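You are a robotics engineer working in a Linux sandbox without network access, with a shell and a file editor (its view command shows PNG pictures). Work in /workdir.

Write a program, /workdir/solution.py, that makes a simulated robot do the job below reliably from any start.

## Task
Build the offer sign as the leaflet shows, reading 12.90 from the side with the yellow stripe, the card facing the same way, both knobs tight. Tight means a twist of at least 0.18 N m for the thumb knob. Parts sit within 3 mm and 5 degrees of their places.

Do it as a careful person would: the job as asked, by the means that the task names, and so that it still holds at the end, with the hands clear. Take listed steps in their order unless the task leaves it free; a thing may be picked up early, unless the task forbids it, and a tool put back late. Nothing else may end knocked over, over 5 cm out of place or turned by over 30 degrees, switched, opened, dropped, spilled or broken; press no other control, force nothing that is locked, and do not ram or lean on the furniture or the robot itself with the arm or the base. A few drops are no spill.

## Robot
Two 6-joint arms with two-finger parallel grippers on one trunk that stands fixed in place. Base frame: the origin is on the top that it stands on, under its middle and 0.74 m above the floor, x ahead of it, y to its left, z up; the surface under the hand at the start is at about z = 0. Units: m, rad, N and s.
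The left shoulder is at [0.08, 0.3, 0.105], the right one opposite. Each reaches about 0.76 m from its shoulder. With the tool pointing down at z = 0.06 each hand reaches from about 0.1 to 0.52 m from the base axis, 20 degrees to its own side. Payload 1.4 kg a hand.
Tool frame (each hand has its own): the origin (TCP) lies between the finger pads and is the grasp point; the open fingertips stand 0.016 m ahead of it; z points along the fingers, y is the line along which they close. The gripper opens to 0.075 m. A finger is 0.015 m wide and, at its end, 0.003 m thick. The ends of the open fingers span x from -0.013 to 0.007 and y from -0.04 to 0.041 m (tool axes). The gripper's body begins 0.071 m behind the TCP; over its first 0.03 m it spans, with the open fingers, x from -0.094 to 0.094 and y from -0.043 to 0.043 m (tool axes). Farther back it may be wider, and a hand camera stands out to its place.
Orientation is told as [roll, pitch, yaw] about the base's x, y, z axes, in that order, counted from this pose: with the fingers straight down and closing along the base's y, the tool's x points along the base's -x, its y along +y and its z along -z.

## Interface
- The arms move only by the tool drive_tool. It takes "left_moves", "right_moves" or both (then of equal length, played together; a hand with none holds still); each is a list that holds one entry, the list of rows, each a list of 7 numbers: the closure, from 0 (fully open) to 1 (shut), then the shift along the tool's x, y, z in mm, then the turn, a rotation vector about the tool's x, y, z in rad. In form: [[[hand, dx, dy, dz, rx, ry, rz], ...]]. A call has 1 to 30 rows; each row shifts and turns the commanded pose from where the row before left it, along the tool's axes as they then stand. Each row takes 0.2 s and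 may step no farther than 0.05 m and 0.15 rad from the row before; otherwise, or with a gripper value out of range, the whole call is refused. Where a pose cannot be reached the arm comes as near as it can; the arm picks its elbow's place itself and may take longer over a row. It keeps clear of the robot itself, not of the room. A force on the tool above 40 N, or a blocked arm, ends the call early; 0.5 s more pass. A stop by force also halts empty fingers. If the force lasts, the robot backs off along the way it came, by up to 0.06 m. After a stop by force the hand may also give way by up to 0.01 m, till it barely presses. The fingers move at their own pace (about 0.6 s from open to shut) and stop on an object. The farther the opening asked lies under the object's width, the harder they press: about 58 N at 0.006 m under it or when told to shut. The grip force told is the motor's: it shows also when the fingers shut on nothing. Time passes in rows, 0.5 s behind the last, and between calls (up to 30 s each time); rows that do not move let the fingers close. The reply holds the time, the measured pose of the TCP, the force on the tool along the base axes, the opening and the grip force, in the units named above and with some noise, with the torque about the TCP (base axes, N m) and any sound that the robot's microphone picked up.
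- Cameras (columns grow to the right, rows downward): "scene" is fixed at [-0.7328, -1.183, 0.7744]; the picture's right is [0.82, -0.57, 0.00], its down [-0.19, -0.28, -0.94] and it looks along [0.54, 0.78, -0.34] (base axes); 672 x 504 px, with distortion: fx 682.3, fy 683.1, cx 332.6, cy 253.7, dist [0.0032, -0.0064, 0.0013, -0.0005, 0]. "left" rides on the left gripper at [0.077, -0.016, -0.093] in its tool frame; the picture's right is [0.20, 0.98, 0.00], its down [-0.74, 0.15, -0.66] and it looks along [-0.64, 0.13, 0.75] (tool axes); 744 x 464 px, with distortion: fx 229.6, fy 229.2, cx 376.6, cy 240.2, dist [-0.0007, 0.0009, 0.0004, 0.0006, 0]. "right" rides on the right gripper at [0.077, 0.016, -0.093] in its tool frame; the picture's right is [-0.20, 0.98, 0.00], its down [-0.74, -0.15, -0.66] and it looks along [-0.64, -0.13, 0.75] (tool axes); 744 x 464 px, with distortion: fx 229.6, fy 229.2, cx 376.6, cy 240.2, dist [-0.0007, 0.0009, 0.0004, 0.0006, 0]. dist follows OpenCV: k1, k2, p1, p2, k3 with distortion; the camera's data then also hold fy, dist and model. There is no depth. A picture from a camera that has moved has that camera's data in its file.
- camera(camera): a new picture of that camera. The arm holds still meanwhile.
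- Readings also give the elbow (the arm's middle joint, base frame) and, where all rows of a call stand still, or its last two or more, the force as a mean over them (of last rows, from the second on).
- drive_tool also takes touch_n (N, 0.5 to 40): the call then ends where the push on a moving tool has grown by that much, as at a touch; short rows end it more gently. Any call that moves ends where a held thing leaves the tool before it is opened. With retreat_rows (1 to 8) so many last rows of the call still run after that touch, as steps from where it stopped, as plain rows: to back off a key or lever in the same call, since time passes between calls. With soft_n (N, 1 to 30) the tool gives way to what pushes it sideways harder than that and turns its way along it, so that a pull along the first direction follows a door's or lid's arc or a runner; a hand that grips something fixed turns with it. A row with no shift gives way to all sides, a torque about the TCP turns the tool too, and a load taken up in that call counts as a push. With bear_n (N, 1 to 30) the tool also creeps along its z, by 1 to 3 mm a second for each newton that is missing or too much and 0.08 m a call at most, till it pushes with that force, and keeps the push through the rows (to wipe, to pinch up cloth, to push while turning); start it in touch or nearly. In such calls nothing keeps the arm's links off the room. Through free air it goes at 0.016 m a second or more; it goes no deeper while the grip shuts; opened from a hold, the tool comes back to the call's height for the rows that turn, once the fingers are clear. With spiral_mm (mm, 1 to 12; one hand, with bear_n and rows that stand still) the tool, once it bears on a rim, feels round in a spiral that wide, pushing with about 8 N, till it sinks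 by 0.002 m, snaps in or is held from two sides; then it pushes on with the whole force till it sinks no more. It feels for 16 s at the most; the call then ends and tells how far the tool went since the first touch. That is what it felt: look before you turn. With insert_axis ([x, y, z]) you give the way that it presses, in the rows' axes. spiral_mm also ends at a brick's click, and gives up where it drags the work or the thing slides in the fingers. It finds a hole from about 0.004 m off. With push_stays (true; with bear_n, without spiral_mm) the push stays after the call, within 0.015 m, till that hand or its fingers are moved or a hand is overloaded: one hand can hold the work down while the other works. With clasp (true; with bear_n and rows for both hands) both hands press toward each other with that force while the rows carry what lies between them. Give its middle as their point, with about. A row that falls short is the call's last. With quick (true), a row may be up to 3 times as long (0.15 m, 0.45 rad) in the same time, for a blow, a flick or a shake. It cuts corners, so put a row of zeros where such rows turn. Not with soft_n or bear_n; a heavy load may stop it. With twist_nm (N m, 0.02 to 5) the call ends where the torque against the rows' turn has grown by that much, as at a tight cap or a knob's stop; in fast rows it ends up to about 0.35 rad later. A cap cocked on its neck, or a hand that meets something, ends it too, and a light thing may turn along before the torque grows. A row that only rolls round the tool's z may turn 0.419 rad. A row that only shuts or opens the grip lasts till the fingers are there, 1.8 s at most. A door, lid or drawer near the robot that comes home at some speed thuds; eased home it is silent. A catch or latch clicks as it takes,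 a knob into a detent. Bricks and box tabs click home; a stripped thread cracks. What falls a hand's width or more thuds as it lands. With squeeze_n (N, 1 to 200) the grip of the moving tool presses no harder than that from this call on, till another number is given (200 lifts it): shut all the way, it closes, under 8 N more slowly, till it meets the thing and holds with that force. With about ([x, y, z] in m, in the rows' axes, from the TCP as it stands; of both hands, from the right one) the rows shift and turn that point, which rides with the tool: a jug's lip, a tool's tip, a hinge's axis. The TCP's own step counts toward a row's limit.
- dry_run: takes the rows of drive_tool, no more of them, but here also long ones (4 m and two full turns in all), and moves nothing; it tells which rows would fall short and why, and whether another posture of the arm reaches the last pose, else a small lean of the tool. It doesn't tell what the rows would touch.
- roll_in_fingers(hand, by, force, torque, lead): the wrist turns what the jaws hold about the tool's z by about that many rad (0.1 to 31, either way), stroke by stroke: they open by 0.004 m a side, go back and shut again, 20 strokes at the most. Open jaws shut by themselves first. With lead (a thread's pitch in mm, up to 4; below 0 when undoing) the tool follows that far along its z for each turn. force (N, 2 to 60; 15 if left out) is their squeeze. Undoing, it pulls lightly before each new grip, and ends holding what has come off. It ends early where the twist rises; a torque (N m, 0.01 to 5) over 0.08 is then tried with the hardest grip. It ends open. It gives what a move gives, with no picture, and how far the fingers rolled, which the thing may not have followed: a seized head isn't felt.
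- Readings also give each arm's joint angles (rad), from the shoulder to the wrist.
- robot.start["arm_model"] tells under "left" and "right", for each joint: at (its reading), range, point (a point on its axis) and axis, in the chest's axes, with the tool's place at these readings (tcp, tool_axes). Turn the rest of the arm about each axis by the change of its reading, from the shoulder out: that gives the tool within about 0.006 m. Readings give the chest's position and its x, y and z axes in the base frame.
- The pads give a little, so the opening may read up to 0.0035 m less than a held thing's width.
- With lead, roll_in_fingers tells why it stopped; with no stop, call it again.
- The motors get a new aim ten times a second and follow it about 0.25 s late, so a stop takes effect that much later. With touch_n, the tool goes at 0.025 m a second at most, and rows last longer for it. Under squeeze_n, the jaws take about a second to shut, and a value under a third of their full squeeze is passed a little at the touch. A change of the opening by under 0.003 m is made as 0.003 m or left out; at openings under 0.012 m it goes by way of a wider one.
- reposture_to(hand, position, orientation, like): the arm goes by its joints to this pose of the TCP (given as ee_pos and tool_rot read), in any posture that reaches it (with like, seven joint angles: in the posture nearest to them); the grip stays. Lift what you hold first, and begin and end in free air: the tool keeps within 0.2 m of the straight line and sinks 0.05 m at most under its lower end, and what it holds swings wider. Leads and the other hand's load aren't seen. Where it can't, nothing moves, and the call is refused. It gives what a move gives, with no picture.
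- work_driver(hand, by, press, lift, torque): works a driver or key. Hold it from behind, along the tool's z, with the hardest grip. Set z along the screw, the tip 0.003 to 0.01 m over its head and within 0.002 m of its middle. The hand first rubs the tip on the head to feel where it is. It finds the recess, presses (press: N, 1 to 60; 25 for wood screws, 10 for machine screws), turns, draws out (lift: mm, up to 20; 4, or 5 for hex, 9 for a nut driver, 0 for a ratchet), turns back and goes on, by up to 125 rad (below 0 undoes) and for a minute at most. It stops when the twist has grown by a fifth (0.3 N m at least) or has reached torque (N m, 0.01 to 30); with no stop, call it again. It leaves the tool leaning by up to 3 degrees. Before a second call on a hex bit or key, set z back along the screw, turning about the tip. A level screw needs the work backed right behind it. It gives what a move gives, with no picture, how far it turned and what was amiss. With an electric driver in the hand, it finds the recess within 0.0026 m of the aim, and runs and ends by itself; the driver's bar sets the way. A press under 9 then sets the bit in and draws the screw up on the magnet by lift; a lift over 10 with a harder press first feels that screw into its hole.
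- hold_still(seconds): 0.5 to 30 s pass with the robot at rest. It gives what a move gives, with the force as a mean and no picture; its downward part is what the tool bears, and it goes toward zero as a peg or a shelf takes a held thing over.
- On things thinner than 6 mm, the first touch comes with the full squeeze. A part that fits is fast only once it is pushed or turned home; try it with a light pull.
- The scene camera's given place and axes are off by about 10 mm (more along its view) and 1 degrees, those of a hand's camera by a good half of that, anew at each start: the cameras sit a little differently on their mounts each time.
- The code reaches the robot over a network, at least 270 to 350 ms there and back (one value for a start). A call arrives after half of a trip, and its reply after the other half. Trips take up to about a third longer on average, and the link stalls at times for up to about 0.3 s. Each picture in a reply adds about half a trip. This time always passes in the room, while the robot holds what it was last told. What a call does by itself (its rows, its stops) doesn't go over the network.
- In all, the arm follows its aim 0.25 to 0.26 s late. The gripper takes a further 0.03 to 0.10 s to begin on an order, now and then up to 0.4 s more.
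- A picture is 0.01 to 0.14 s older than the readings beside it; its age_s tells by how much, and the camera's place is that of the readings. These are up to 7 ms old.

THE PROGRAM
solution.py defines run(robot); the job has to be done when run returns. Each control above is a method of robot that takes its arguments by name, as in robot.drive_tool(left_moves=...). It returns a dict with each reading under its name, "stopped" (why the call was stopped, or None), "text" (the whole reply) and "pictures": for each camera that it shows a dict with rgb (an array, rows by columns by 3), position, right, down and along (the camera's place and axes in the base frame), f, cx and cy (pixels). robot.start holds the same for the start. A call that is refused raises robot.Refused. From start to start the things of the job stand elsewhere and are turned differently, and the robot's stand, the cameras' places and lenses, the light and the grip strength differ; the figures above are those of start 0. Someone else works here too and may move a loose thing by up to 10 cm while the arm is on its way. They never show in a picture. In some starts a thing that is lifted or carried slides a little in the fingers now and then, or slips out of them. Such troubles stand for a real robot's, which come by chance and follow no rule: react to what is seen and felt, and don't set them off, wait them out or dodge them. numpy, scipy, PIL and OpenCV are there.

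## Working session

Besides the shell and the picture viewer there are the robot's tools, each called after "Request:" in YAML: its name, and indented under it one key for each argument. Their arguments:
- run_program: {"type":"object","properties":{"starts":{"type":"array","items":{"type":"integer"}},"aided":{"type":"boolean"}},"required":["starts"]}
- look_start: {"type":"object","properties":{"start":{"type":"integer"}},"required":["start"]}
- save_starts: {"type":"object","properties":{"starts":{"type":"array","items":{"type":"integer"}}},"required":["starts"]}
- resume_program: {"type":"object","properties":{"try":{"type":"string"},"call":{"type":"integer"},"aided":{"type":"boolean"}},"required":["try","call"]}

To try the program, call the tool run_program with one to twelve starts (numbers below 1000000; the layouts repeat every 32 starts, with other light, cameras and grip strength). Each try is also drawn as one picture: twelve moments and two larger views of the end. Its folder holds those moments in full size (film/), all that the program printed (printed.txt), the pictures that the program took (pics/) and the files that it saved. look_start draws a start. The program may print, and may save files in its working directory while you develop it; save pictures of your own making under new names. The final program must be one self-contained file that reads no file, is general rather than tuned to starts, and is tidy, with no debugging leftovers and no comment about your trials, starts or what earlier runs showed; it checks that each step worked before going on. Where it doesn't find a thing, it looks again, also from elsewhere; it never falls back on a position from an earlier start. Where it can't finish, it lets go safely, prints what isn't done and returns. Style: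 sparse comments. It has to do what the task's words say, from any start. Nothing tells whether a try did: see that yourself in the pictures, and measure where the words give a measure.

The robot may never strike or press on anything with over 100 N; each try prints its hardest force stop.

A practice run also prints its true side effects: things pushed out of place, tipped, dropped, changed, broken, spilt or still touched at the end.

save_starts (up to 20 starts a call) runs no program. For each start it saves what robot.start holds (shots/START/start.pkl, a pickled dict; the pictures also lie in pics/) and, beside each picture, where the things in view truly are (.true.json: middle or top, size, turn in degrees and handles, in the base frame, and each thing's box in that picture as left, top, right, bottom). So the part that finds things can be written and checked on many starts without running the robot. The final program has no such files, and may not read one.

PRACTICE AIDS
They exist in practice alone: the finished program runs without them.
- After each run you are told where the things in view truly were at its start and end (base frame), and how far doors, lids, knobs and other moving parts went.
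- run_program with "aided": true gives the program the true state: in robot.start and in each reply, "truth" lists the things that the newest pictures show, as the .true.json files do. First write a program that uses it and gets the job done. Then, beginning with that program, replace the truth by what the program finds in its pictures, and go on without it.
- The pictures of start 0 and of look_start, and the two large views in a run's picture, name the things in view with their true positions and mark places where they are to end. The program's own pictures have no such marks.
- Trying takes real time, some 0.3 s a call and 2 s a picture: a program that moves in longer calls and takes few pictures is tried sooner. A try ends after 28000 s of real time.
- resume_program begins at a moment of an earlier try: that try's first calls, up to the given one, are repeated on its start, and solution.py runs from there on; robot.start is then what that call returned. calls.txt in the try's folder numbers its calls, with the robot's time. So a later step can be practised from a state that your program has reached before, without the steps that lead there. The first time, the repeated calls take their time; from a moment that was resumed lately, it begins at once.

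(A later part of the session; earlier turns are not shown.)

View /workdir/runs/034_start158/film.png

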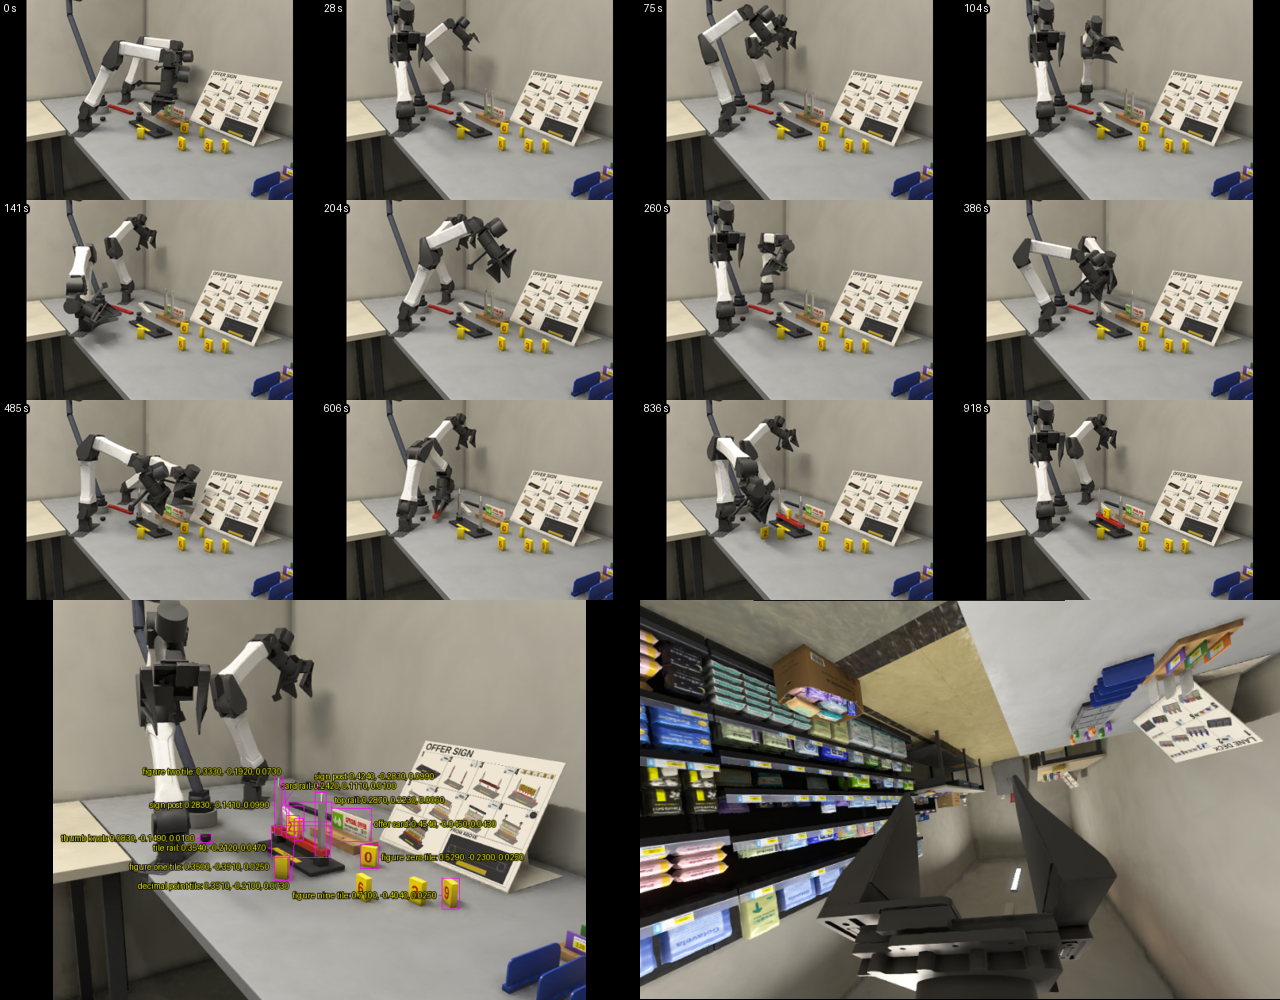

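```bash
cd /workdir; export OMP_NUM_THREADS=1; cat > dev/z3.py <<'E'
from off import *
for s,m in ((132,'2'),(158,'9')):
    j=restore(f'runs/034_start{s}/fail.pkl');t=[x for x in j.tiles if x.name[-1]==m][0]
    print(s,[(x.name,r1(pos(x.T)[:2]),round(np.degrees(yaw_of(x.T)))) for x in j.known() if norm(pos(x.T)-pos(t.T))<0.2])
    g=grasps_of(t.shape)
    for arm in j.arms:
        print(arm.name,np.round(arm.cal[OFFSET],3))
        tools=t.T@g.poses;q=arm.solve(tools);q2=arm.solve(shifted(tools,LIFT[0]))
        ok=within_limits(q)&within_limits(q2)&(tools[:,2,2]<.05);print(' in limits',ok.sum(),'loose',(within_limits(q,0.01)&within_limits(q2,0.01)&(tools[:,2,2]<.05)).sum())
        ks=np.flatnonzero(within_limits(q,0.01)&(tools[:,2,2]<.05))
        if not len(ks): continue
        G=j.gaps(arm,q[ks],g.widths[ks]+OPENING,[j.obstacles([t])],working=True,alone=True)
        hc=j.hold_costs(arm,t,lifted(t.T));print(' finite',np.isfinite(hc).sum())
        for i in np.argsort(-G.min(1))[:8]:
            k=ks[i];print('  ',ok[k],r1(G[i]),'w',g.widths[k],'tip',r1(apply(g.poses[k],TIP)),'z',tools[k,:3,2].round(2),q[k].round(2),hc[k].round(1),j.way_out(arm,t,t.T,tools[k],g.widths[k]+OPENING) is not None,tightest(j,arm,tools[k],g.widths[k]+OPENING,[t],1))
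E
python dev/z3.py; tail -8 runs/034_start132/calls.txt; grep "ODD 3[5]" runs/034_start132/log.txt | cut -c1-300
```

```text
132 [('base', [240.9, 450.2], -90), ('post', [241.0, 349.6], -90), ('tile rail', [240.6, 449.7], -90), ('tile 2', [123.6, 344.6], 77), ('tile .', [240.7, 452.1], -90), ('knob', [104.0, 447.0], 141)]
left [ 0.001  0.011 -0.005  0.063 -0.015 -0.01 ]
 in limits 624 loose 698
 finite 5
   True [9.7, 91.5, 9.7, 8.6, 35.0] w 0.014 tip [13.1, 0.0, 7.0] z [-0.06 -0.25 -0.97] [ 1.04 -0.28  2.44  1.17 -0.05  0.3 ] 1.3 True []
   True [10.0, 97.5, 8.1, 9.4, 35.0] w 0.014 tip [13.1, 0.0, 13.0] z [-0.06 -0.25 -0.97] [ 1.04 -0.29  2.43  1.2  -0.05  0.31] 1.3 True []
   True [6.7, 82.5, 12.9, 7.5, 35.0] w 0.014 tip [13.1, 0.0, -2.0] z [-0.06 -0.25 -0.97] [ 1.04 -0.27  2.47  1.13 -0.04  0.3 ] 1.3 True [(np.float64(19.2), 'post', [-120.6, -23.2, -166.3], np.float64(39.0))]
   True [6.3, 72.1, 17.5, 6.5, 35.0] w 0.014 tip [13.1, 0.0, -12.0] z [-0.06 -0.25 -0.97] [ 1.04 -0.25  2.5   1.08 -0.04  0.3 ] 1.2 True [(np.float64(18.9), 'post', [-120.6, -23.1, -166.3], np.float64(39.0))]
   True [5.1, 110.8, 12.7, 8.2, 35.0] w 0.014 tip [13.1, 0.0, 13.0] z [-0.03 -0.13 -0.99] [ 0.99 -0.44  2.47  1.18 -0.01  0.36] 1.5 True []
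   True [3.9, 58.0, 12.2, 5.5, 35.0] w 0.014 tip [4.4, 0.0, -12.0] z [-0.09 -0.37 -0.92] [ 1.06 -0.12  2.48  1.11 -0.07  0.27] inf False [(np.float64(14.1), 'post', [-121.2, -20.9, -166.3], np.float64(39.0))]
   True [3.8, 58.0, 13.0, 7.9, 35.0] w 0.014 tip [13.1, 0.0, -12.0] z [-0.09 -0.37 -0.92] [ 1.07 -0.09  2.44  1.11 -0.07  0.26] inf False [(np.float64(9.8), 'post', [-121.5, -20.0, -166.3], np.float64(39.0))]
   True [3.7, 68.0, 9.0, 8.8, 35.0] w 0.014 tip [13.1, 0.0, -2.0] z [-0.09 -0.37 -0.92] [ 1.07 -0.11  2.42  1.15 -0.07  0.26] inf False [(np.float64(9.7), 'post', [-121.5, -20.0, -166.3], np.float64(39.0))]
right [ 0.002 -0.003  0.001  0.013 -0.002  0.061]
 in limits 103 loose 103
 finite 0
   True [-70.8, 12.6, 232.0, -9.5, -49.4] w 0.014 tip [13.1, 0.0, -12.0] z [ 0.17  0.72 -0.67] [ 1.48  1.05  0.8   0.42 -0.1  -0.16] inf False []
   True [-71.7, 7.4, 235.5, -10.0, -51.1] w 0.014 tip [13.1, 0.0, -12.0] z [ 0.17  0.75 -0.64] [ 1.48  1.01  0.91  0.32 -0.1  -0.16] inf False []
   True [-72.9, 0.8, 239.0, -10.7, -51.9] w 0.014 tip [13.1, 0.0, -12.0] z [ 0.18  0.77 -0.61] [ 1.48  0.97  1.01  0.21 -0.11 -0.16] inf False []
   False [-73.4, 39.4, 219.5, -5.2, -40.1] w 0.014 tip [13.1, 0.0, 7.0] z [ 0.16  0.69 -0.71] [ 1.48  1.17  0.47  0.69 -0.09 -0.17] inf False []
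   False [-73.5, 30.4, 222.1, -6.9, -43.3] w 0.014 tip [13.1, 0.0, -2.0] z [ 0.16  0.69 -0.71] [ 1.48  1.15  0.54  0.64 -0.09 -0.17] inf False []
   False [-73.5, 20.4, 224.5, -8.7, -45.4] w 0.014 tip [13.1, 0.0, -12.0] z [ 0.16  0.69 -0.71] [ 1.48  1.14  0.6   0.59 -0.09 -0.17] inf False []
   True [-74.6, 37.6, 228.0, -4.7, -42.3] w 0.014 tip [13.1, 0.0, 13.0] z [ 0.17  0.72 -0.67] [ 1.48  1.05  0.71  0.52 -0.1  -0.16] inf False []
   True [-74.6, 31.6, 229.1, -6.0, -44.9] w 0.014 tip [13.1, 0.0, 7.0] z [ 0.17  0.72 -0.67] [ 1.48  1.05  0.74  0.49 -0.1  -0.16] inf False []
158 [('tile 6', [543.1, -429.8], -47), ('tile 9', [713.5, -413.6], -62), ('tile 3', [649.3, -423.0], -41)]
left [-0.003 -0.013  0.013 -0.081  0.001  0.1  ]
 in limits 0 loose 0
right [ 0.     0.006 -0.008  0.048 -0.033  0.004]
 in limits 81 loose 81
 finite 0
   False [14.1, 24.4, 217.6, 162.4, 35.0] w 0.036000000000000004 tip [0.0, 3.0, 13.0] z [ 0.7   0.38 -0.61] [-0.3   1.18  0.49  0.67  0.63  0.55] inf True [(np.float64(14.1), 'tile 6', [88.0, 19.0, -106.0], np.float64(17.0))]
   False [14.1, 18.4, 219.3, 162.3, 35.0] w 0.036000000000000004 tip [0.0, 3.0, 7.0] z [ 0.7   0.38 -0.61] [-0.3   1.17  0.54  0.64  0.63  0.55] inf True [(np.float64(14.1), 'tile 6', [88.0, 19.0, -106.0], np.float64(17.0))]
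   False [13.3, 24.4, 218.8, 161.7, 35.0] w 0.036000000000000004 tip [0.0, 0.0, 13.0] z [ 0.7   0.38 -0.61] [-0.3   1.15  0.55  0.65  0.64  0.56] inf True [(np.float64(13.3), 'tile 6', [88.0, 19.0, -106.0], np.float64(17.0))]
   False [13.3, 18.4, 220.4, 161.6, 35.0] w 0.036000000000000004 tip [0.0, 0.0, 7.0] z [ 0.7   0.38 -0.61] [-0.3   1.15  0.58  0.62  0.64  0.56] inf True [(np.float64(13.0), 'tile 3', [-3.1, 34.2, -43.0], np.float64(10.1))]
   False [14.0, 9.4, 221.5, 162.2, 35.0] w 0.036000000000000004 tip [0.0, 3.0, -2.0] z [ 0.7   0.38 -0.61] [-0.3   1.16  0.59  0.59  0.63  0.55] inf True [(np.float64(8.2), 'tile 3', [-3.1, 34.2, -43.0], np.float64(10.1))]
   False [13.2, 9.4, 222.4, 161.5, 35.0] w 0.036000000000000004 tip [0.0, 0.0, -2.0] z [ 0.7   0.38 -0.61] [-0.3   1.14  0.63  0.58  0.64  0.56] inf True [(np.float64(6.0), 'tile 3', [-3.1, 34.2, -43.0], np.float64(10.1))]
   False [7.2, 5.9, 217.0, 161.8, 35.0] w 0.036000000000000004 tip [0.0, 0.0, -12.0] z [ 0.68  0.36 -0.64] [-0.29  1.22  0.48  0.68  0.61  0.57] inf True [(np.float64(3.3), 'tile 3', [-5.2, 36.3, -60.0], np.float64(12.2))]
   True [14.2, 4.7, 234.0, 161.8, 35.0] w 0.036000000000000004 tip [0.0, 3.0, 13.0] z [ 0.76  0.41 -0.5 ] [-0.32  1.02  0.91  0.29  0.72  0.49] inf True [(np.float64(12.0), 'tile 3', [-3.1, 34.2, -43.0], np.float64(10.1))]
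349 870.2 s camera
350 870.8 s camera
351 896.5 s reposture_to
352 900.0 s drive_tool
353 901.8 s drive_tool
354 903.2 s reposture_to
355 910.3 s drive_tool
356 914.0 s drive_tool
```

```bash
cd /workdir; export OMP_NUM_THREADS=1; cat > dev/z4.py <<'E'
from off import *
class R:
    Refused=Exception;n=0
    def dry_run(self,**k): print('dry');return {'text':''}
j=restore(f'runs/034_start132/fail.pkl');t=[x for x in j.tiles if x.name[-1]=='2'][0];j.drive.robot=R()
print([a.cal[MOUNT].round(4) for a in j.arms], j.tried, t in j.unread)
bp=j.best_plan
def f(thing,options):
    o=[x for x in options if x[0]<np.inf];print('options',len(o),sorted({x[2] for x in o}),sorted({x[2] for x in sorted(o,key=lambda x:x[0])[:60]}))
    g=grasps_of(t.shape)
    for k in {x[2] for x in o}: print(k,r1(apply(g.poses[k],TIP)),j.way_out(j.arms[0],t,t.T,t.T@g.poses[k],g.widths[k]+OPENING) is not None)
    return bp(thing,options)
j.best_plan=f
print(j.plan(t,tile_seats(j.rails[0],'2')))
E
python dev/z4.py; for s in 128 129 135 138 139 140 142 143; do python - <<E
import sys;sys.path.insert(0,'dev')
from off import *
j=Upk(open('runs/034_start$s/s8.pkl','rb')).load();tb=[t for t in j.truth if t['name']=='sign base'][0];G=tpose(tb)@inv(j.base.T)
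print([r1(pos(G@a.mount())-a.home)+r1(log_rot(axes(G@a.mount()))) for a in j.arms])
E
done
```

```text
[array([ 0.005 ,  0.0008, -0.0031,  0.0002, -0.018 , -0.0009]), array([-0.0061, -0.0019,  0.0031, -0.0064, -0.01  ,  0.0002])] [] False
options 0 [] []
options 0 [] []
options 0 [] []
options 0 [] []
None
[[3.8, 0.4, -2.1, 0.4, -13.9, -1.8], [6.6, -2.7, 2.1, -12.5, -9.5, -5.5]]
[[7.4, 0.7, -0.4, 1.8, -11.0, 1.7], [9.7, 0.5, -0.3, -5.4, -32.9, -1.3]]
[[8.5, -3.5, -1.5, -3.2, -17.9, 1.8], [11.2, -0.8, -0.3, 0.5, -22.1, 2.9]]
[[-6.6, -1.4, 2.1, -0.2, -20.8, -2.2], [2.7, -4.4, -1.7, -0.3, -14.2, -3.0]]
[[-12.8, 6.0, 4.7, 0.8, -13.5, 12.3], [12.0, -4.8, 2.4, -11.6, -11.0, 7.2]]
[[10.4, 1.6, -0.2, 4.1, -15.0, 2.7], [8.2, 4.7, -1.8, 1.2, -17.4, 3.6]]
[[-1.6, -0.7, 1.1, -0.0, -18.2, 0.8], [-14.1, 0.3, 3.8, 1.4, -14.8, 4.7]]
[[-24.0, -2.3, 3.7, 3.8, -8.7, 15.0], [6.0, -3.3, -0.4, 0.5, -27.7, 8.6]]
```

```bash
cd /workdir; export OMP_NUM_THREADS=1; cat > dev/z4.py <<'E'
from off import *
j=restore(f'runs/034_start132/fail.pkl')
for m in '2910':
  t=[x for x in j.tiles if x.name[-1]==m][0];g=grasps_of(t.shape)
  for arm in j.arms:
    print(m,arm.name,[np.isfinite(j.hold_costs(arm,t,s.poses())).sum() for s in tile_seats(j.rails[0],m)])
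t=[x for x in j.tiles if x.name[-1]=='2'][0];g=grasps_of(t.shape)
for arm in j.arms:
  for n,s in enumerate(tile_seats(j.rails[0],'2')):
    tools=s.poses()[:,None]@g.poses;q=arm.solve(tools);ok=within_limits(q,0.0).all(0)&(tools[0,:,2,2]<.05);ks=np.flatnonzero(ok)
    if not len(ks): continue
    G=np.array([j.gaps(arm,qq[ks],g.widths[ks]+o,[j.obstacles([t])],working=True,alone=True) for qq,o in [*zip(q,[0]*9),(q[-1],OPENING)]])
    print(arm.name,n,len(ks))
    for i in np.argsort(-G.min((0,2)))[:6]:
        k=ks[i];st=G[:,i].min(1).argmin();print('  ',within_limits(q[:,k]).all(),st,r1(G[st,i]),'w',round(g.widths[k],3),'tip',r1(apply(g.poses[k],TIP)),'z',tools[0,k,:3,2].round(2),q[0,k].round(2),tightest(j,arm,tools[min(st,len(tools)-1),k],g.widths[k]+OPENING*(st==len(tools)),[t],1))
E
python dev/z4.py | sed 's/np.float64//g'
```

```text
2 left [np.int64(0), np.int64(0), np.int64(0)]
2 right [np.int64(0), np.int64(0), np.int64(0)]
9 left [np.int64(11), np.int64(12), np.int64(12)]
9 right [np.int64(0), np.int64(0), np.int64(0)]
1 left [np.int64(92), np.int64(89), np.int64(3)]
1 right [np.int64(0), np.int64(0), np.int64(0)]
0 left [np.int64(42), np.int64(46), np.int64(53)]
0 right [np.int64(0), np.int64(0), np.int64(0)]
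left 0 601
   True 3 [4.0, 160.9, 131.8, 61.5, 35.0] w 0.014 tip [-13.1, 0.0, 13.0] z [ 0.02  0.26 -0.97] [ 0.83 -0.11  1.77  1.2   0.19  0.73] [((1.8), 'post', [-78.7, -19.2, -60.0], (12.2))]
   True 3 [3.8, 160.9, 131.0, 59.7, 35.0] w 0.014 tip [-4.4, 0.0, 13.0] z [ 0.02  0.26 -0.97] [ 0.81 -0.13  1.79  1.21  0.2   0.75] [((3.6), 'post', [-78.7, -19.2, -60.0], (12.2))]
   True 3 [1.8, 154.9, 131.7, 58.9, 35.0] w 0.014 tip [-4.4, 0.0, 7.0] z [ 0.02  0.26 -0.97] [ 0.81 -0.13  1.82  1.19  0.2   0.75] [((1.8), 'post', [-85.0, 0.0, -79.0], (10.5))]
   False 3 [1.6, 130.1, 124.0, 46.8, 35.0] w 0.014 tip [-13.1, 0.0, 13.0] z [ 0.01  0.38 -0.92] [ 0.46 -0.36  2.11  1.13  0.37 -2.05] [((0.7), 'tile .', [-25.3, 8.5, -10.0], (1.5))]
   True 3 [0.2, 154.9, 132.5, 60.7, 35.0] w 0.014 tip [-13.1, 0.0, 7.0] z [ 0.02  0.26 -0.97] [ 0.83 -0.11  1.8   1.18  0.19  0.73] [((0.2), 'post', [-85.0, 0.0, -79.0], (10.5))]
   True 2 [-1.4, 164.9, 130.0, 58.4, 35.0] w 0.014 tip [4.4, 0.0, 7.0] z [ 0.02  0.26 -0.97] [ 0.79 -0.15  1.84  1.19  0.2   0.78] [((-1.4), 'post', [88.0, -19.0, -106.0], (17.0))]
left 1 623
   True 4 [-1.5, 160.9, 130.4, 57.9, 35.0] w 0.014 tip [4.4, 0.0, 13.0] z [ 0.02  0.26 -0.97] [ 0.89 -0.25  2.06  1.05  0.18  0.67] [((-1.5), 'post', [88.0, -19.0, -106.0], (17.0))]
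   True 4 [-2.4, 148.3, 138.7, 59.6, 35.0] w 0.014 tip [-13.1, 0.0, 13.0] z [ 0.01  0.38 -0.92] [ 0.87 -0.3   2.11  0.95  0.27  0.67] [((-2.4), 'post', [88.0, -19.0, -106.0], (17.0))]
   True 1 [-2.6, 174.6, 119.9, 61.2, 35.0] w 0.014 tip [-13.1, 0.0, 13.0] z [ 0.02  0.26 -0.97] [ 0.94 -0.2   2.02  1.03  0.17  0.63] [((-1.2), 'post', [-78.7, -19.2, -60.0], (12.2))]
   True 4 [-2.7, 142.3, 139.9, 58.8, 35.0] w 0.014 tip [-13.1, 0.0, 7.0] z [ 0.01  0.38 -0.92] [ 0.87 -0.3   2.13  0.92  0.27  0.67] [((-2.7), 'post', [88.0, -19.0, -106.0], (17.0))]
   True 1 [-3.0, 174.6, 118.7, 59.3, 35.0] w 0.014 tip [-4.4, 0.0, 13.0] z [ 0.02  0.26 -0.97] [ 0.92 -0.23  2.04  1.04  0.18  0.65] [((-1.4), 'post', [-78.7, -19.2, -60.0], (12.2))]
   True 1 [-3.4, 168.6, 118.3, 56.5, 35.0] w 0.014 tip [4.4, 0.0, 7.0] z [ 0.02  0.26 -0.97] [ 0.89 -0.25  2.08  1.03  0.18  0.67] [((-3.4), 'post', [88.0, -19.0, -106.0], (17.0))]
left 2 615
   False 4 [1.6, 130.1, 124.0, 46.8, 35.0] w 0.014 tip [-13.1, 0.0, 13.0] z [ 0.01  0.38 -0.92] [ 0.4  -0.22  2.18  0.95  0.38 -1.98] [((0.7), 'tile .', [-25.3, 8.5, -10.0], (1.5))]
   True 4 [-1.5, 160.9, 130.4, 57.9, 35.0] w 0.014 tip [4.4, 0.0, 13.0] z [ 0.02  0.26 -0.97] [ 0.7  -0.06  1.89  1.06  0.22  0.87] [((-1.5), 'post', [88.0, -19.0, -106.0], (17.0))]
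   False 4 [-1.5, 144.6, 118.6, 46.0, 35.0] w 0.014 tip [4.4, 0.0, 13.0] z [ 0.02  0.26 -0.97] [ 0.41 -0.21  2.11  1.06  0.26 -1.98] [((-0.7), 'tile .', [-15.7, 8.5, 2.0], (1.5))]
   False 4 [-1.5, 124.1, 122.8, 46.1, 35.0] w 0.014 tip [-13.1, 0.0, 7.0] z [ 0.01  0.38 -0.92] [ 0.4  -0.22  2.2   0.93  0.38 -1.98] [((-0.7), 'tile .', [-28.5, 8.5, -14.0], (1.5))]
   False 4 [-1.5, 130.1, 121.5, 45.4, 35.0] w 0.014 tip [-4.4, 0.0, 13.0] z [ 0.01  0.38 -0.92] [ 0.36 -0.23  2.18  0.97  0.39 -1.94] [((-0.7), 'tile .', [-22.1, 8.5, -6.0], (1.5))]
   False 3 [-1.5, 125.1, 123.0, 46.2, 35.0] w 0.014 tip [-13.1, 0.0, -2.0] z [ 0.01  0.38 -0.92] [ 0.4  -0.21  2.23  0.89  0.38 -1.98] [((-0.7), 'tile .', [-28.5, 8.5, -14.0], (1.5))]
```

```bash
cd /workdir; export OMP_NUM_THREADS=1; cat dev/par.sh; cat src/c_shapes.py | sed -n 1,176p; cat > dev/z5.py <<'E'
from lay import *
N=int(os.environ.get('N',6))
for s in sys.argv[1:]:
    th=layouts()[s];j=job_for(th,Builder);T0=[t.T for t in j.things];rng=np.random.default_rng(int(s));b=j.base;res={}
    for d in range(N):
        for t,T in zip(j.things,T0): t.T=T
        for a in j.arms:
            for r in (OFFSET,MOUNT): a.cal[r]=CAL_MEAN[r]+CAL_SPREAD[r]*np.clip(rng.normal(size=6),-2,2)
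        steps=[('P',j.posts[0],post_seats(b,-.1)),('P2',j.posts[1],post_seats(b,.1)),('TR',j.rails[0],rail_seats(b,TILE_RAIL,[0,.035,.06]))]
        steps+=[(m,j.tile[m],tile_seats(j.rails[0],m)) for m in '.2910']
        steps+=[('CR',j.rails[1],rail_seats(b,CARD_RAIL,[0,.015])),('C',j.card,card_seats(j.rails[1])),('TOP',j.rails[2],rail_seats(b,TOP_RAIL,[0]))]
        steps+=[('K%d'%(x>0),k,knob_seats(b,x)[:1]) for k,x in zip(j.knobs,(-.1,.1))]
        for n,t,S in steps:
            f=sum(np.isfinite(j.fetch_costs(a,t) if hasattr(j,'fetch_costs') else j.hold_costs(a,t,lifted(t.T))).sum() for a in j.arms);c=0
            for x in S:
                if c<10: c+=sum(np.isfinite(j.hold_costs(a,t,x.poses())).sum() for a in j.arms)
            res.setdefault(n+' fetch',[]).append(int(f));res.setdefault(n+' seat',[]).append(int(c));t.T=S[0].place()
    print(s,{k:v for k,v in res.items() if min(v)<4},flush=True)
E
time bash dev/par.sh dev/z5.py $(seq 0 31)
```

```text
< truncated: earlier output is in /tmp/bash_jobs.1000/0586c517c7a1/stdout >
/ step), least)
    return ((np.arange(count) + 0.5) / count - 0.5) * length


def rail(height, colour):
    return Shape((236, 24, height), colour).box((236, 24, height))


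SPAN = 100
BASE = Shape((260, 96, 36), DARK).box((260, 96, 12)).patch((0, -35, 15), (121, 17), EZ, YELLOW)
TILE_RAIL = rail(14, RED).patch((0, 0, 14), (160, 15))
CARD_RAIL = rail(20, WHITE).patch((0, 0, 20), (171, 4.6)).patch((0, 0, 0), (160, 15), -EZ)
TOP_RAIL = rail(12, DARK).patch((0, 0, 0), (171, 4.6), -EZ)
for end in (-SPAN, SPAN):
    BASE.box((26, 26, 24), (end, 0, 12), foot=False, painted=False).patch((end, 0, 36), (12.8, 12.8))
    TILE_RAIL.patch((end, 0, 14), (12.7, 12.7)).patch((end, 0, 0), (12.7, 12.7), -EZ)
    CARD_RAIL.patch((end, 0, 20), (12.8, 12.8)).patch((end, 0, 0), (12.8, 12.8), -EZ)
    TOP_RAIL.loop(3.75 * SPOKES[::3] + (end, 0, 12), EZ).loop(3.75 * SPOKES[::3] + (end, 0, 0), -EZ)
POST = (Shape((20, 20, 170), METAL).box((12, 12, 148)).box((20, 20, 4), (0, 0, 22), painted=False)
        .rod(3, 148, 170).ring(3, 170, EZ).box((5, 5, 22), (0, 0, 148), edges=False, painted=False))
HOLDER = Shape((200, 80, 24), WOOD).box((200, 80, 24))
CARD = Shape((170, 4, 62), WHITE).box((170, 4, 62)).patch((-55, -2, 30.5), (50, 49), -EY, GREEN)
KNOB = (Shape((28, 28, 20), DARK).box((23, 23, 14), (0, 0, 6), edges=False, solid=False)
        .ring(12.5, 20, EZ).rod(13.8, 6.5, 18).ring(13.5, 6, -EZ).rod(7.5, 0, 6).ring(7.2, 0, -EZ).loop(3 * SPOKES[::3], -EZ))
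for size, z in (((18, 18, 13), 6.5), ((25, 9, 13), 6.5), ((9, 25, 13), 6.5), ((10, 10, 6.5), 0)):
    KNOB.box(size, (0, 0, z), edges=False, painted=False)
TILE_WIDTHS = {"1": 31, "2": 35, ".": 17, "9": 36, "0": 37, "3": 34, "6": 36}
TILES = {mark: Shape((width, 14, 50), YELLOW).box((width, 14, 50)) for mark, width in TILE_WIDTHS.items()}
LEAFLET = (Shape((420, 2, 297), WHITE).box((420, 2, 297)).patch((100.5, -1, 47), (181, 65), -EY, DARK)
           .box((420, 70, 200), (0, 36, 0), edges=False, painted=False))
LEAFLET_LEAN = rot(0, -0.47)
HALF_TURNS = np.array([np.eye(3), rot(0, np.pi), rot(1, np.pi), rot(2, np.pi)])


def rests_of(shape):
    """The turns in which a shape may be found on the table, but for its yaw and for half turns."""
    if shape is POST:
        return rot(1, np.array([QUARTER]))
    if shape is CARD:
        return rot(0, np.array([-QUARTER]))
    if shape is KNOB:
        return rot(0, np.array([0, 0.75, QUARTER, np.pi]))
    if shape in TILES.values():
        return np.array([np.eye(3), rot(0, -QUARTER), rot(1, QUARTER)])
    return UPRIGHT if shape is HOLDER else rot(0, np.array([0, QUARTER]))


def stances_of(shape):
    """The turns in which a shape may be set down: the usual ones, and all."""
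    turns = rests_of(shape)[:, None] @ HALF_TURNS
    return turns[0, turns[0, :, 2, 2] > -0.5], turns[abs(turns[..., 2, :]).max(-1) > 0.99]


def nearest_rest(shape, T):
    """The pose flat on the table that is most like T."""
    if shape is KNOB:
        T = T @ frame(R=rot(2, np.arctan2(-T[2, 0], T[2, 1])))
    rests = shape.resting(np.vstack(rests_of(shape)[:, None] @ HALF_TURNS))
    rest = rests[(rests[:, 2, :3] @ T[2, :3]).argmax()]
    return frame(pos(T) * [1, 1, 0], rot(2, yaw_of(T @ inv(rest)))) @ rest


def open_fingers(side):
    """The edges of the open fingers that stand out against the room in the hand's own camera."""
    shape, toward_lens = Shape((0, 0, 0), METAL), unit(np.array([0.7, 0, -0.7]))
    lines = [(k, a, b) for k in (-1, 1) for a, b in (((7, 2.85, 15), (7, 7.63, -12)),
                                                     ((7, 7.63, -12), (7, 23, -48.7)),
                                                     ((-7.1, 0, 14.2), (-54.1, 2.36, -41.6)))]
    lines += [(1, (6, 0, 15.7), (-6, 0, 14.3)), (-1, (4, 24.4, -62.6), (-27, 24.4, -62.6)),
              (1, (4, 26, -68.8), (-18, 26, -68.8))]
    for k, *ends in lines:
        a, b = (np.array(ends) + [0, 37.45, 0]) * [1, k * side, 1]
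        shape.edge(a, b, toward_lens, toward_lens)
    return shape
Still running in the background as job /tmp/bash_jobs.1000/0586c517c7a1 (pid 4842).
```

```bash
cd /workdir; tail -32 /tmp/bash_jobs.1000/0586c517c7a1/stdout | sort -n; cat /tmp/bash_jobs.1000/0586c517c7a1/stderr | tail -5; cat dev/par.sh
```

```text
0 {}
1 {}
2 {'TOP fetch': [0, 0, 0, 0, 0, 0]}
3 {}
4 {'2 seat': [2, 4, 2, 2, 2, 2], 'TOP fetch': [0, 0, 0, 0, 0, 0]}
5 {}
6 {'K0 fetch': [1, 0, 0, 6, 8, 9]}
7 {'2 seat': [2, 2, 2, 2, 2, 2], 'TOP fetch': [0, 0, 0, 0, 0, 0]}
8 {}
9 {}
10 {}
11 {}
12 {}
13 {}
14 {}
15 {}
16 {}
17 {}
18 {}
19 {}
20 {}
21 {}
22 {}
23 {}
24 {}
25 {'TOP fetch': [144, 0, 0, 28, 0, 0]}
26 {}
27 {}
28 {}
29 {}
30 {'9 fetch': [2, 2, 2, 2, 8, 2], '9 seat': [10, 6, 1, 10, 11, 3]}
31 {}

real	11m3.409s
user	20m20.073s
sys	1m23.317s
# par.sh script items... : run on two cores
s=$1;shift;a=();b=();k=0;for x in "$@";do if ((k++%2));then a+=($x);else b+=($x);fi;done
export OMP_NUM_THREADS=1;python $s "${a[@]}" >/tmp/a.txt 2>&1 & python $s "${b[@]}" >/tmp/b.txt 2>&1;wait;cat /tmp/b.txt /tmp/a.txt
```

```bash
cd /workdir; export OMP_NUM_THREADS=1; python - <<'E'
import sys;sys.path.insert(0,'tools')
from ed import *
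rep('k_','''            heights = [-0.012, -0.002, 0.007, 0.013]
            yield np.eye(3), centre, half, grid(spaced(2 * half[0], 0.009, 1), [0], heights)
''','''            heights = [-0.012, -0.002, 0.007, 0.013]
            yield np.eye(3), centre, half, np.vstack([grid(spaced(2 * half[0], 0.009, 1), [0], heights),
                                                      grid(spaced(2 * half[0] - 0.005, 0.0045, 1), [0], [0.0155])])
''')
rep('k_','OPENING, TIGHTEST = 0.012, 0.005','OPENING, TIGHTEST, GRAZING = 0.012, 0.005, 0.002')
rep('k_','''    """Finds grasps that serve both where a part is and where it has to go."""

''','''    """Finds grasps that serve both where a part is and where it has to go."""

    least_room = TIGHTEST

    def lift_for(self, arm, thing):
        """Straight up, or a little inward too for what lies on the table at arm's length."""
        inward = (arm.home - pos(thing.T)) * [1, 1, 0]
        return LIFT[0] + 0.008 * unit(inward) * (norm(inward) > 0.58 and thing.T[2, 3] < 0.03)

    def fetch_costs(self, arm, thing):
        return self.hold_costs(arm, thing, lifted(thing.T, [self.lift_for(arm, thing), 0 * EZ]))

''')
rep('k_','np.where(room > TIGHTEST, np.maximum','np.where(room > self.least_room, np.maximum')
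rep('k_','''        fetch = {arm: grasps.costs + self.misgivings(arm, thing.T @ grasps.poses)
                 + self.hold_costs(arm, thing, lifted(thing.T)) for arm in self.arms}
''','''        fetch = {arm: grasps.costs + self.misgivings(arm, thing.T @ grasps.poses) + self.fetch_costs(arm, thing)
                 for arm in self.arms}
''')
rep('m_','''        self.taken_from = thing.T
''','''        self.taken_from, lift = thing.T, self.lift_for(arm, thing)
''')
rep('m_','shifted(arm.tool(), LIFT[0])','shifted(arm.tool(), lift)')
rep('r_','np.isfinite(self.hold_costs(arm, thing, lifted(thing.T)))','np.isfinite(self.fetch_costs(arm, thing))')
rep('r_','''        self.trusted, self.tried = set(), []
''','''        self.trusted, self.tried, self.least_room = set(), [], TIGHTEST
''')
rep('r_','''                    self.lost = self.rake(thing, stroke)
''','''                    self.lost = self.rake(thing, stroke)
                elif self.least_room > GRAZING:
                    self.least_room = GRAZING
''')
E
cat > dev/z4.py <<'E'
from off import *
class R:
    Refused=Exception;n=0
    def dry_run(self,**k): print('dry');return {'text':''}
for s,ms in ((132,'2910'),(158,'910')):
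  for least in (0.005,0.002):
    j=restore(f'runs/034_start{s}/fail.pkl');j.drive.robot=R();j.least_room=least
    for m in ms:
        t=[x for x in j.tiles if x.name[-1]==m][0];S=tile_seats(j.rails[0],m);t0=time.time()
        print(s,least,m,[int(np.isfinite(j.fetch_costs(a,t)).sum()) for a in j.arms],[[int(np.isfinite(j.hold_costs(a,t,x.poses())).sum()) for x in S] for a in j.arms],end=' ')
        for _ in range(4):
            p=j.plan(t,S)
            if p is None: print('NONE');break
            print(round(p.cost,1),p.seat.final,r1(apply(p.grasp,TIP)),end=' ');t.T=p.seat.place()
            if p.seat.final: break
        print(round(time.time()-t0))
E
python dev/z4.py
```

```text
132 0.005 2 [6, 0] [[0, 0, 0], [0, 0, 0]] NONE
22
132 0.005 9 [387, 241] [[27, 30, 30], [0, 0, 0]] 0.4 True [13.5, 0.0, 7.0] 2
132 0.005 1 [484, 259] [[97, 91, 5], [0, 0, 0]] 1.0 True [-10.3, 0.0, 7.0] 1
132 0.005 0 [337, 11] [[20, 23, 24], [0, 0, 0]] 0.7 True [4.6, 0.0, 13.0] 1
132 0.002 2 [13, 0] [[5, 3, 2], [0, 0, 0]] dry
5.1 False [13.1, 0.0, -12.0] 1.8 True [-4.4, 0.0, 13.0] 2
132 0.002 9 [400, 245] [[41, 46, 46], [0, 0, 0]] 0.4 True [13.5, 0.0, 7.0] 2
132 0.002 1 [490, 262] [[18, 13, 13], [0, 0, 0]] 1.1 True [-10.3, 0.0, 13.0] 1
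132 0.002 0 [343, 11] [[27, 32, 34], [0, 0, 0]] 0.7 True [4.6, 0.0, 13.0] 1
158 0.005 9 [0, 6] [[0, 0, 0], [10, 3, 8]] 4.1 False [0.0, 0.0, 13.0] 1.1 True [8.9, 0.0, 15.5] 3
158 0.005 1 [0, 362] [[0, 0, 0], [11, 11, 11]] 1.4 False [0.0, 0.0, -2.0] 0.7 True [-6.5, 0.0, 15.5] 4
158 0.005 0 [0, 350] [[0, 0, 0], [12, 5, 4]] 1.1 True [13.9, 0.0, 7.0] 1
158 0.002 9 [0, 9] [[0, 0, 0], [14, 4, 10]] dry
4.1 False [0.0, 0.0, 13.0] 1.1 True [8.9, 0.0, 15.5] 4
158 0.002 1 [0, 368] [[0, 0, 0], [18, 19, 19]] 1.4 False [0.0, 0.0, -2.0] 0.7 True [-6.5, 0.0, 15.5] 4
158 0.002 0 [0, 353] [[0, 0, 0], [21, 7, 9]] 1.1 True [13.9, 0.0, 7.0] 1
```

```bash
cd /workdir; export OMP_NUM_THREADS=1; cat > dev/z4.py <<'E'
from off import *
j=restore(f'runs/034_start132/fail.pkl')
print([r1(pos(inv(j.base.T)@p.T))+r1((inv(j.base.T)@p.T)[:2,2]) for p in (*j.posts,j.rails[0])])
t=[x for x in j.tiles if x.name[-1]=='2'][0];g=grasps_of(t.shape)
for arm in j.arms[:1]:
  for n,s in enumerate(tile_seats(j.rails[0],'2')[:1]):
    tools=s.poses()[:,None]@g.poses;q=arm.solve(tools);ok=within_limits(q,-0.1).all(0)&(tools[0,:,2,2]<.05);ks=np.flatnonzero(ok)
    G=np.array([j.gaps(arm,qq[ks],g.widths[ks]+o,[j.obstacles([t])],working=True,alone=True) for qq,o in [*zip(q,[0]*9),(q[-1],OPENING)]])
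    for i in np.argsort(-G.min((0,2)))[:14]:
        k=ks[i];st=G[:,i].min(1).argmin();print('  ',within_limits(q[:,k]).all(),st,r1(G[st,i,0]),'w',round(g.widths[k],3),'tip',r1(apply(g.poses[k],TIP)),'z',tools[0,k,:3,2].round(2),q[0,k,3:].round(2),tightest(j,arm,tools[min(st,len(tools)-1),k],g.widths[k]+OPENING*(st==len(tools)),[t],3))
E
python dev/z4.py | sed 's/np.float64//g'
```

```text
[[-100.1, -0.2, 80.3, 3.8, 0.4], [100.6, 0.1, 80.8, 1.1, 0.3], [0.5, -0.3, 29.1, 1.7, -17.0]]
   False 3 13.5 w 0.014 tip [-12.9, 0.0, 15.5] z [ 0.02  0.26 -0.97] [ 1.22  0.24 -2.12] [((6.1), 'tile .', [-22.1, 8.5, -6.0], (1.5)), ((19.6), 'post', [-85.0, -0.0, -79.0], (10.5))]
   False 3 10.4 w 0.014 tip [-13.1, 0.0, 13.0] z [ 0.02  0.26 -0.97] [ 1.21  0.24 -2.13] [((4.7), 'tile .', [-22.1, 8.5, -6.0], (1.5)), ((19.9), 'post', [-85.0, -0.0, -79.0], (10.5))]
   False 3 9.0 w 0.014 tip [-8.6, 0.0, 15.5] z [ 0.02  0.26 -0.97] [ 1.23  0.24 -2.11] [((4.1), 'tile .', [-18.9, 8.5, -2.0], (1.5)), ((15.3), 'post', [-85.0, -0.0, -79.0], (10.5))]
   False 3 5.2 w 0.014 tip [-12.9, 0.0, 15.5] z [ 0.01  0.38 -0.92] [ 1.14  0.37 -2.05] [((2.4), 'tile .', [-22.1, 8.5, -6.0], (1.5)), ((11.4), 'post', [-85.0, -0.0, -79.0], (10.5))]
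   True 3 4.6 w 0.014 tip [-8.6, 0.0, 15.5] z [ 0.02  0.26 -0.97] [1.22 0.2  0.74] [((2.1), 'post', [-78.7, -19.2, -60.0], (12.2)), ((7.0), 'post', [88.0, -19.0, -106.0], (17.0)), ((17.3), 'tile .', [5.5, -8.5, -2.0], (1.5))]
   True 3 4.0 w 0.014 tip [-13.1, 0.0, 13.0] z [ 0.02  0.26 -0.97] [1.2  0.19 0.73] [((1.8), 'post', [-78.7, -19.2, -60.0], (12.2)), ((10.8), 'post', [88.0, -19.0, -106.0], (17.0))]
   True 3 3.9 w 0.014 tip [-12.9, 0.0, 15.5] z [ 0.02  0.26 -0.97] [1.21 0.19 0.73] [((1.8), 'post', [-78.7, -19.2, -60.0], (12.2)), ((10.6), 'post', [88.0, -19.0, -106.0], (17.0))]
   True 3 3.8 w 0.014 tip [-4.4, 0.0, 13.0] z [ 0.02  0.26 -0.97] [1.21 0.2  0.75] [((3.6), 'post', [-78.7, -19.2, -60.0], (12.2)), ((3.8), 'post', [88.0, -19.0, -106.0], (17.0)), ((12.6), 'tile .', [5.5, -8.5, -2.0], (1.5))]
   True 3 3.7 w 0.014 tip [-4.3, 0.0, 15.5] z [ 0.02  0.26 -0.97] [1.22 0.2  0.75] [((3.6), 'post', [-78.7, -19.2, -60.0], (12.2)), ((3.7), 'post', [88.0, -19.0, -106.0], (17.0)), ((13.3), 'tile .', [5.5, -8.5, -2.0], (1.5))]
   False 3 3.0 w 0.014 tip [-4.3, 0.0, 15.5] z [ 0.02  0.26 -0.97] [ 1.24  0.25 -2.09] [((1.4), 'tile .', [-18.9, 8.5, -2.0], (1.5)), ((11.1), 'post', [-85.0, -0.0, -79.0], (10.5))]
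   False 3 2.9 w 0.014 tip [0.0, 0.0, 15.5] z [ 0.02  0.13 -0.99] [ 1.32  0.13 -2.15] [((1.3), 'tile .', [-15.7, 8.5, 2.0], (1.5)), ((18.5), 'post', [-85.0, -0.0, -79.0], (10.5))]
   True 3 1.8 w 0.014 tip [-4.4, 0.0, 7.0] z [ 0.02  0.26 -0.97] [1.19 0.2  0.75] [((1.8), 'post', [-85.0, 0.0, -79.0], (10.5)), ((3.8), 'post', [88.0, -19.0, -106.0], (17.0)), ((11.0), 'tile .', [5.5, -8.5, -8.0], (1.5))]
   False 3 1.6 w 0.014 tip [-8.6, 0.0, 15.5] z [ 0.01  0.38 -0.92] [ 1.15  0.37 -2.03] [((0.7), 'tile .', [-22.1, 8.5, -6.0], (1.5)), ((7.2), 'post', [-85.0, -0.0, -79.0], (10.5))]
   False 3 1.6 w 0.014 tip [-13.1, 0.0, 13.0] z [ 0.01  0.38 -0.92] [ 1.13  0.37 -2.05] [((0.7), 'tile .', [-25.3, 8.5, -10.0], (1.5)), ((11.7), 'post', [-85.0, -0.0, -79.0], (10.5))]
```

```bash
cd /workdir; export OMP_NUM_THREADS=1; python tools/build.py dev/common.py dev/r_all.py; python -c "import solution"; cp -r src bak/src_035
```

```text
(no output)
```

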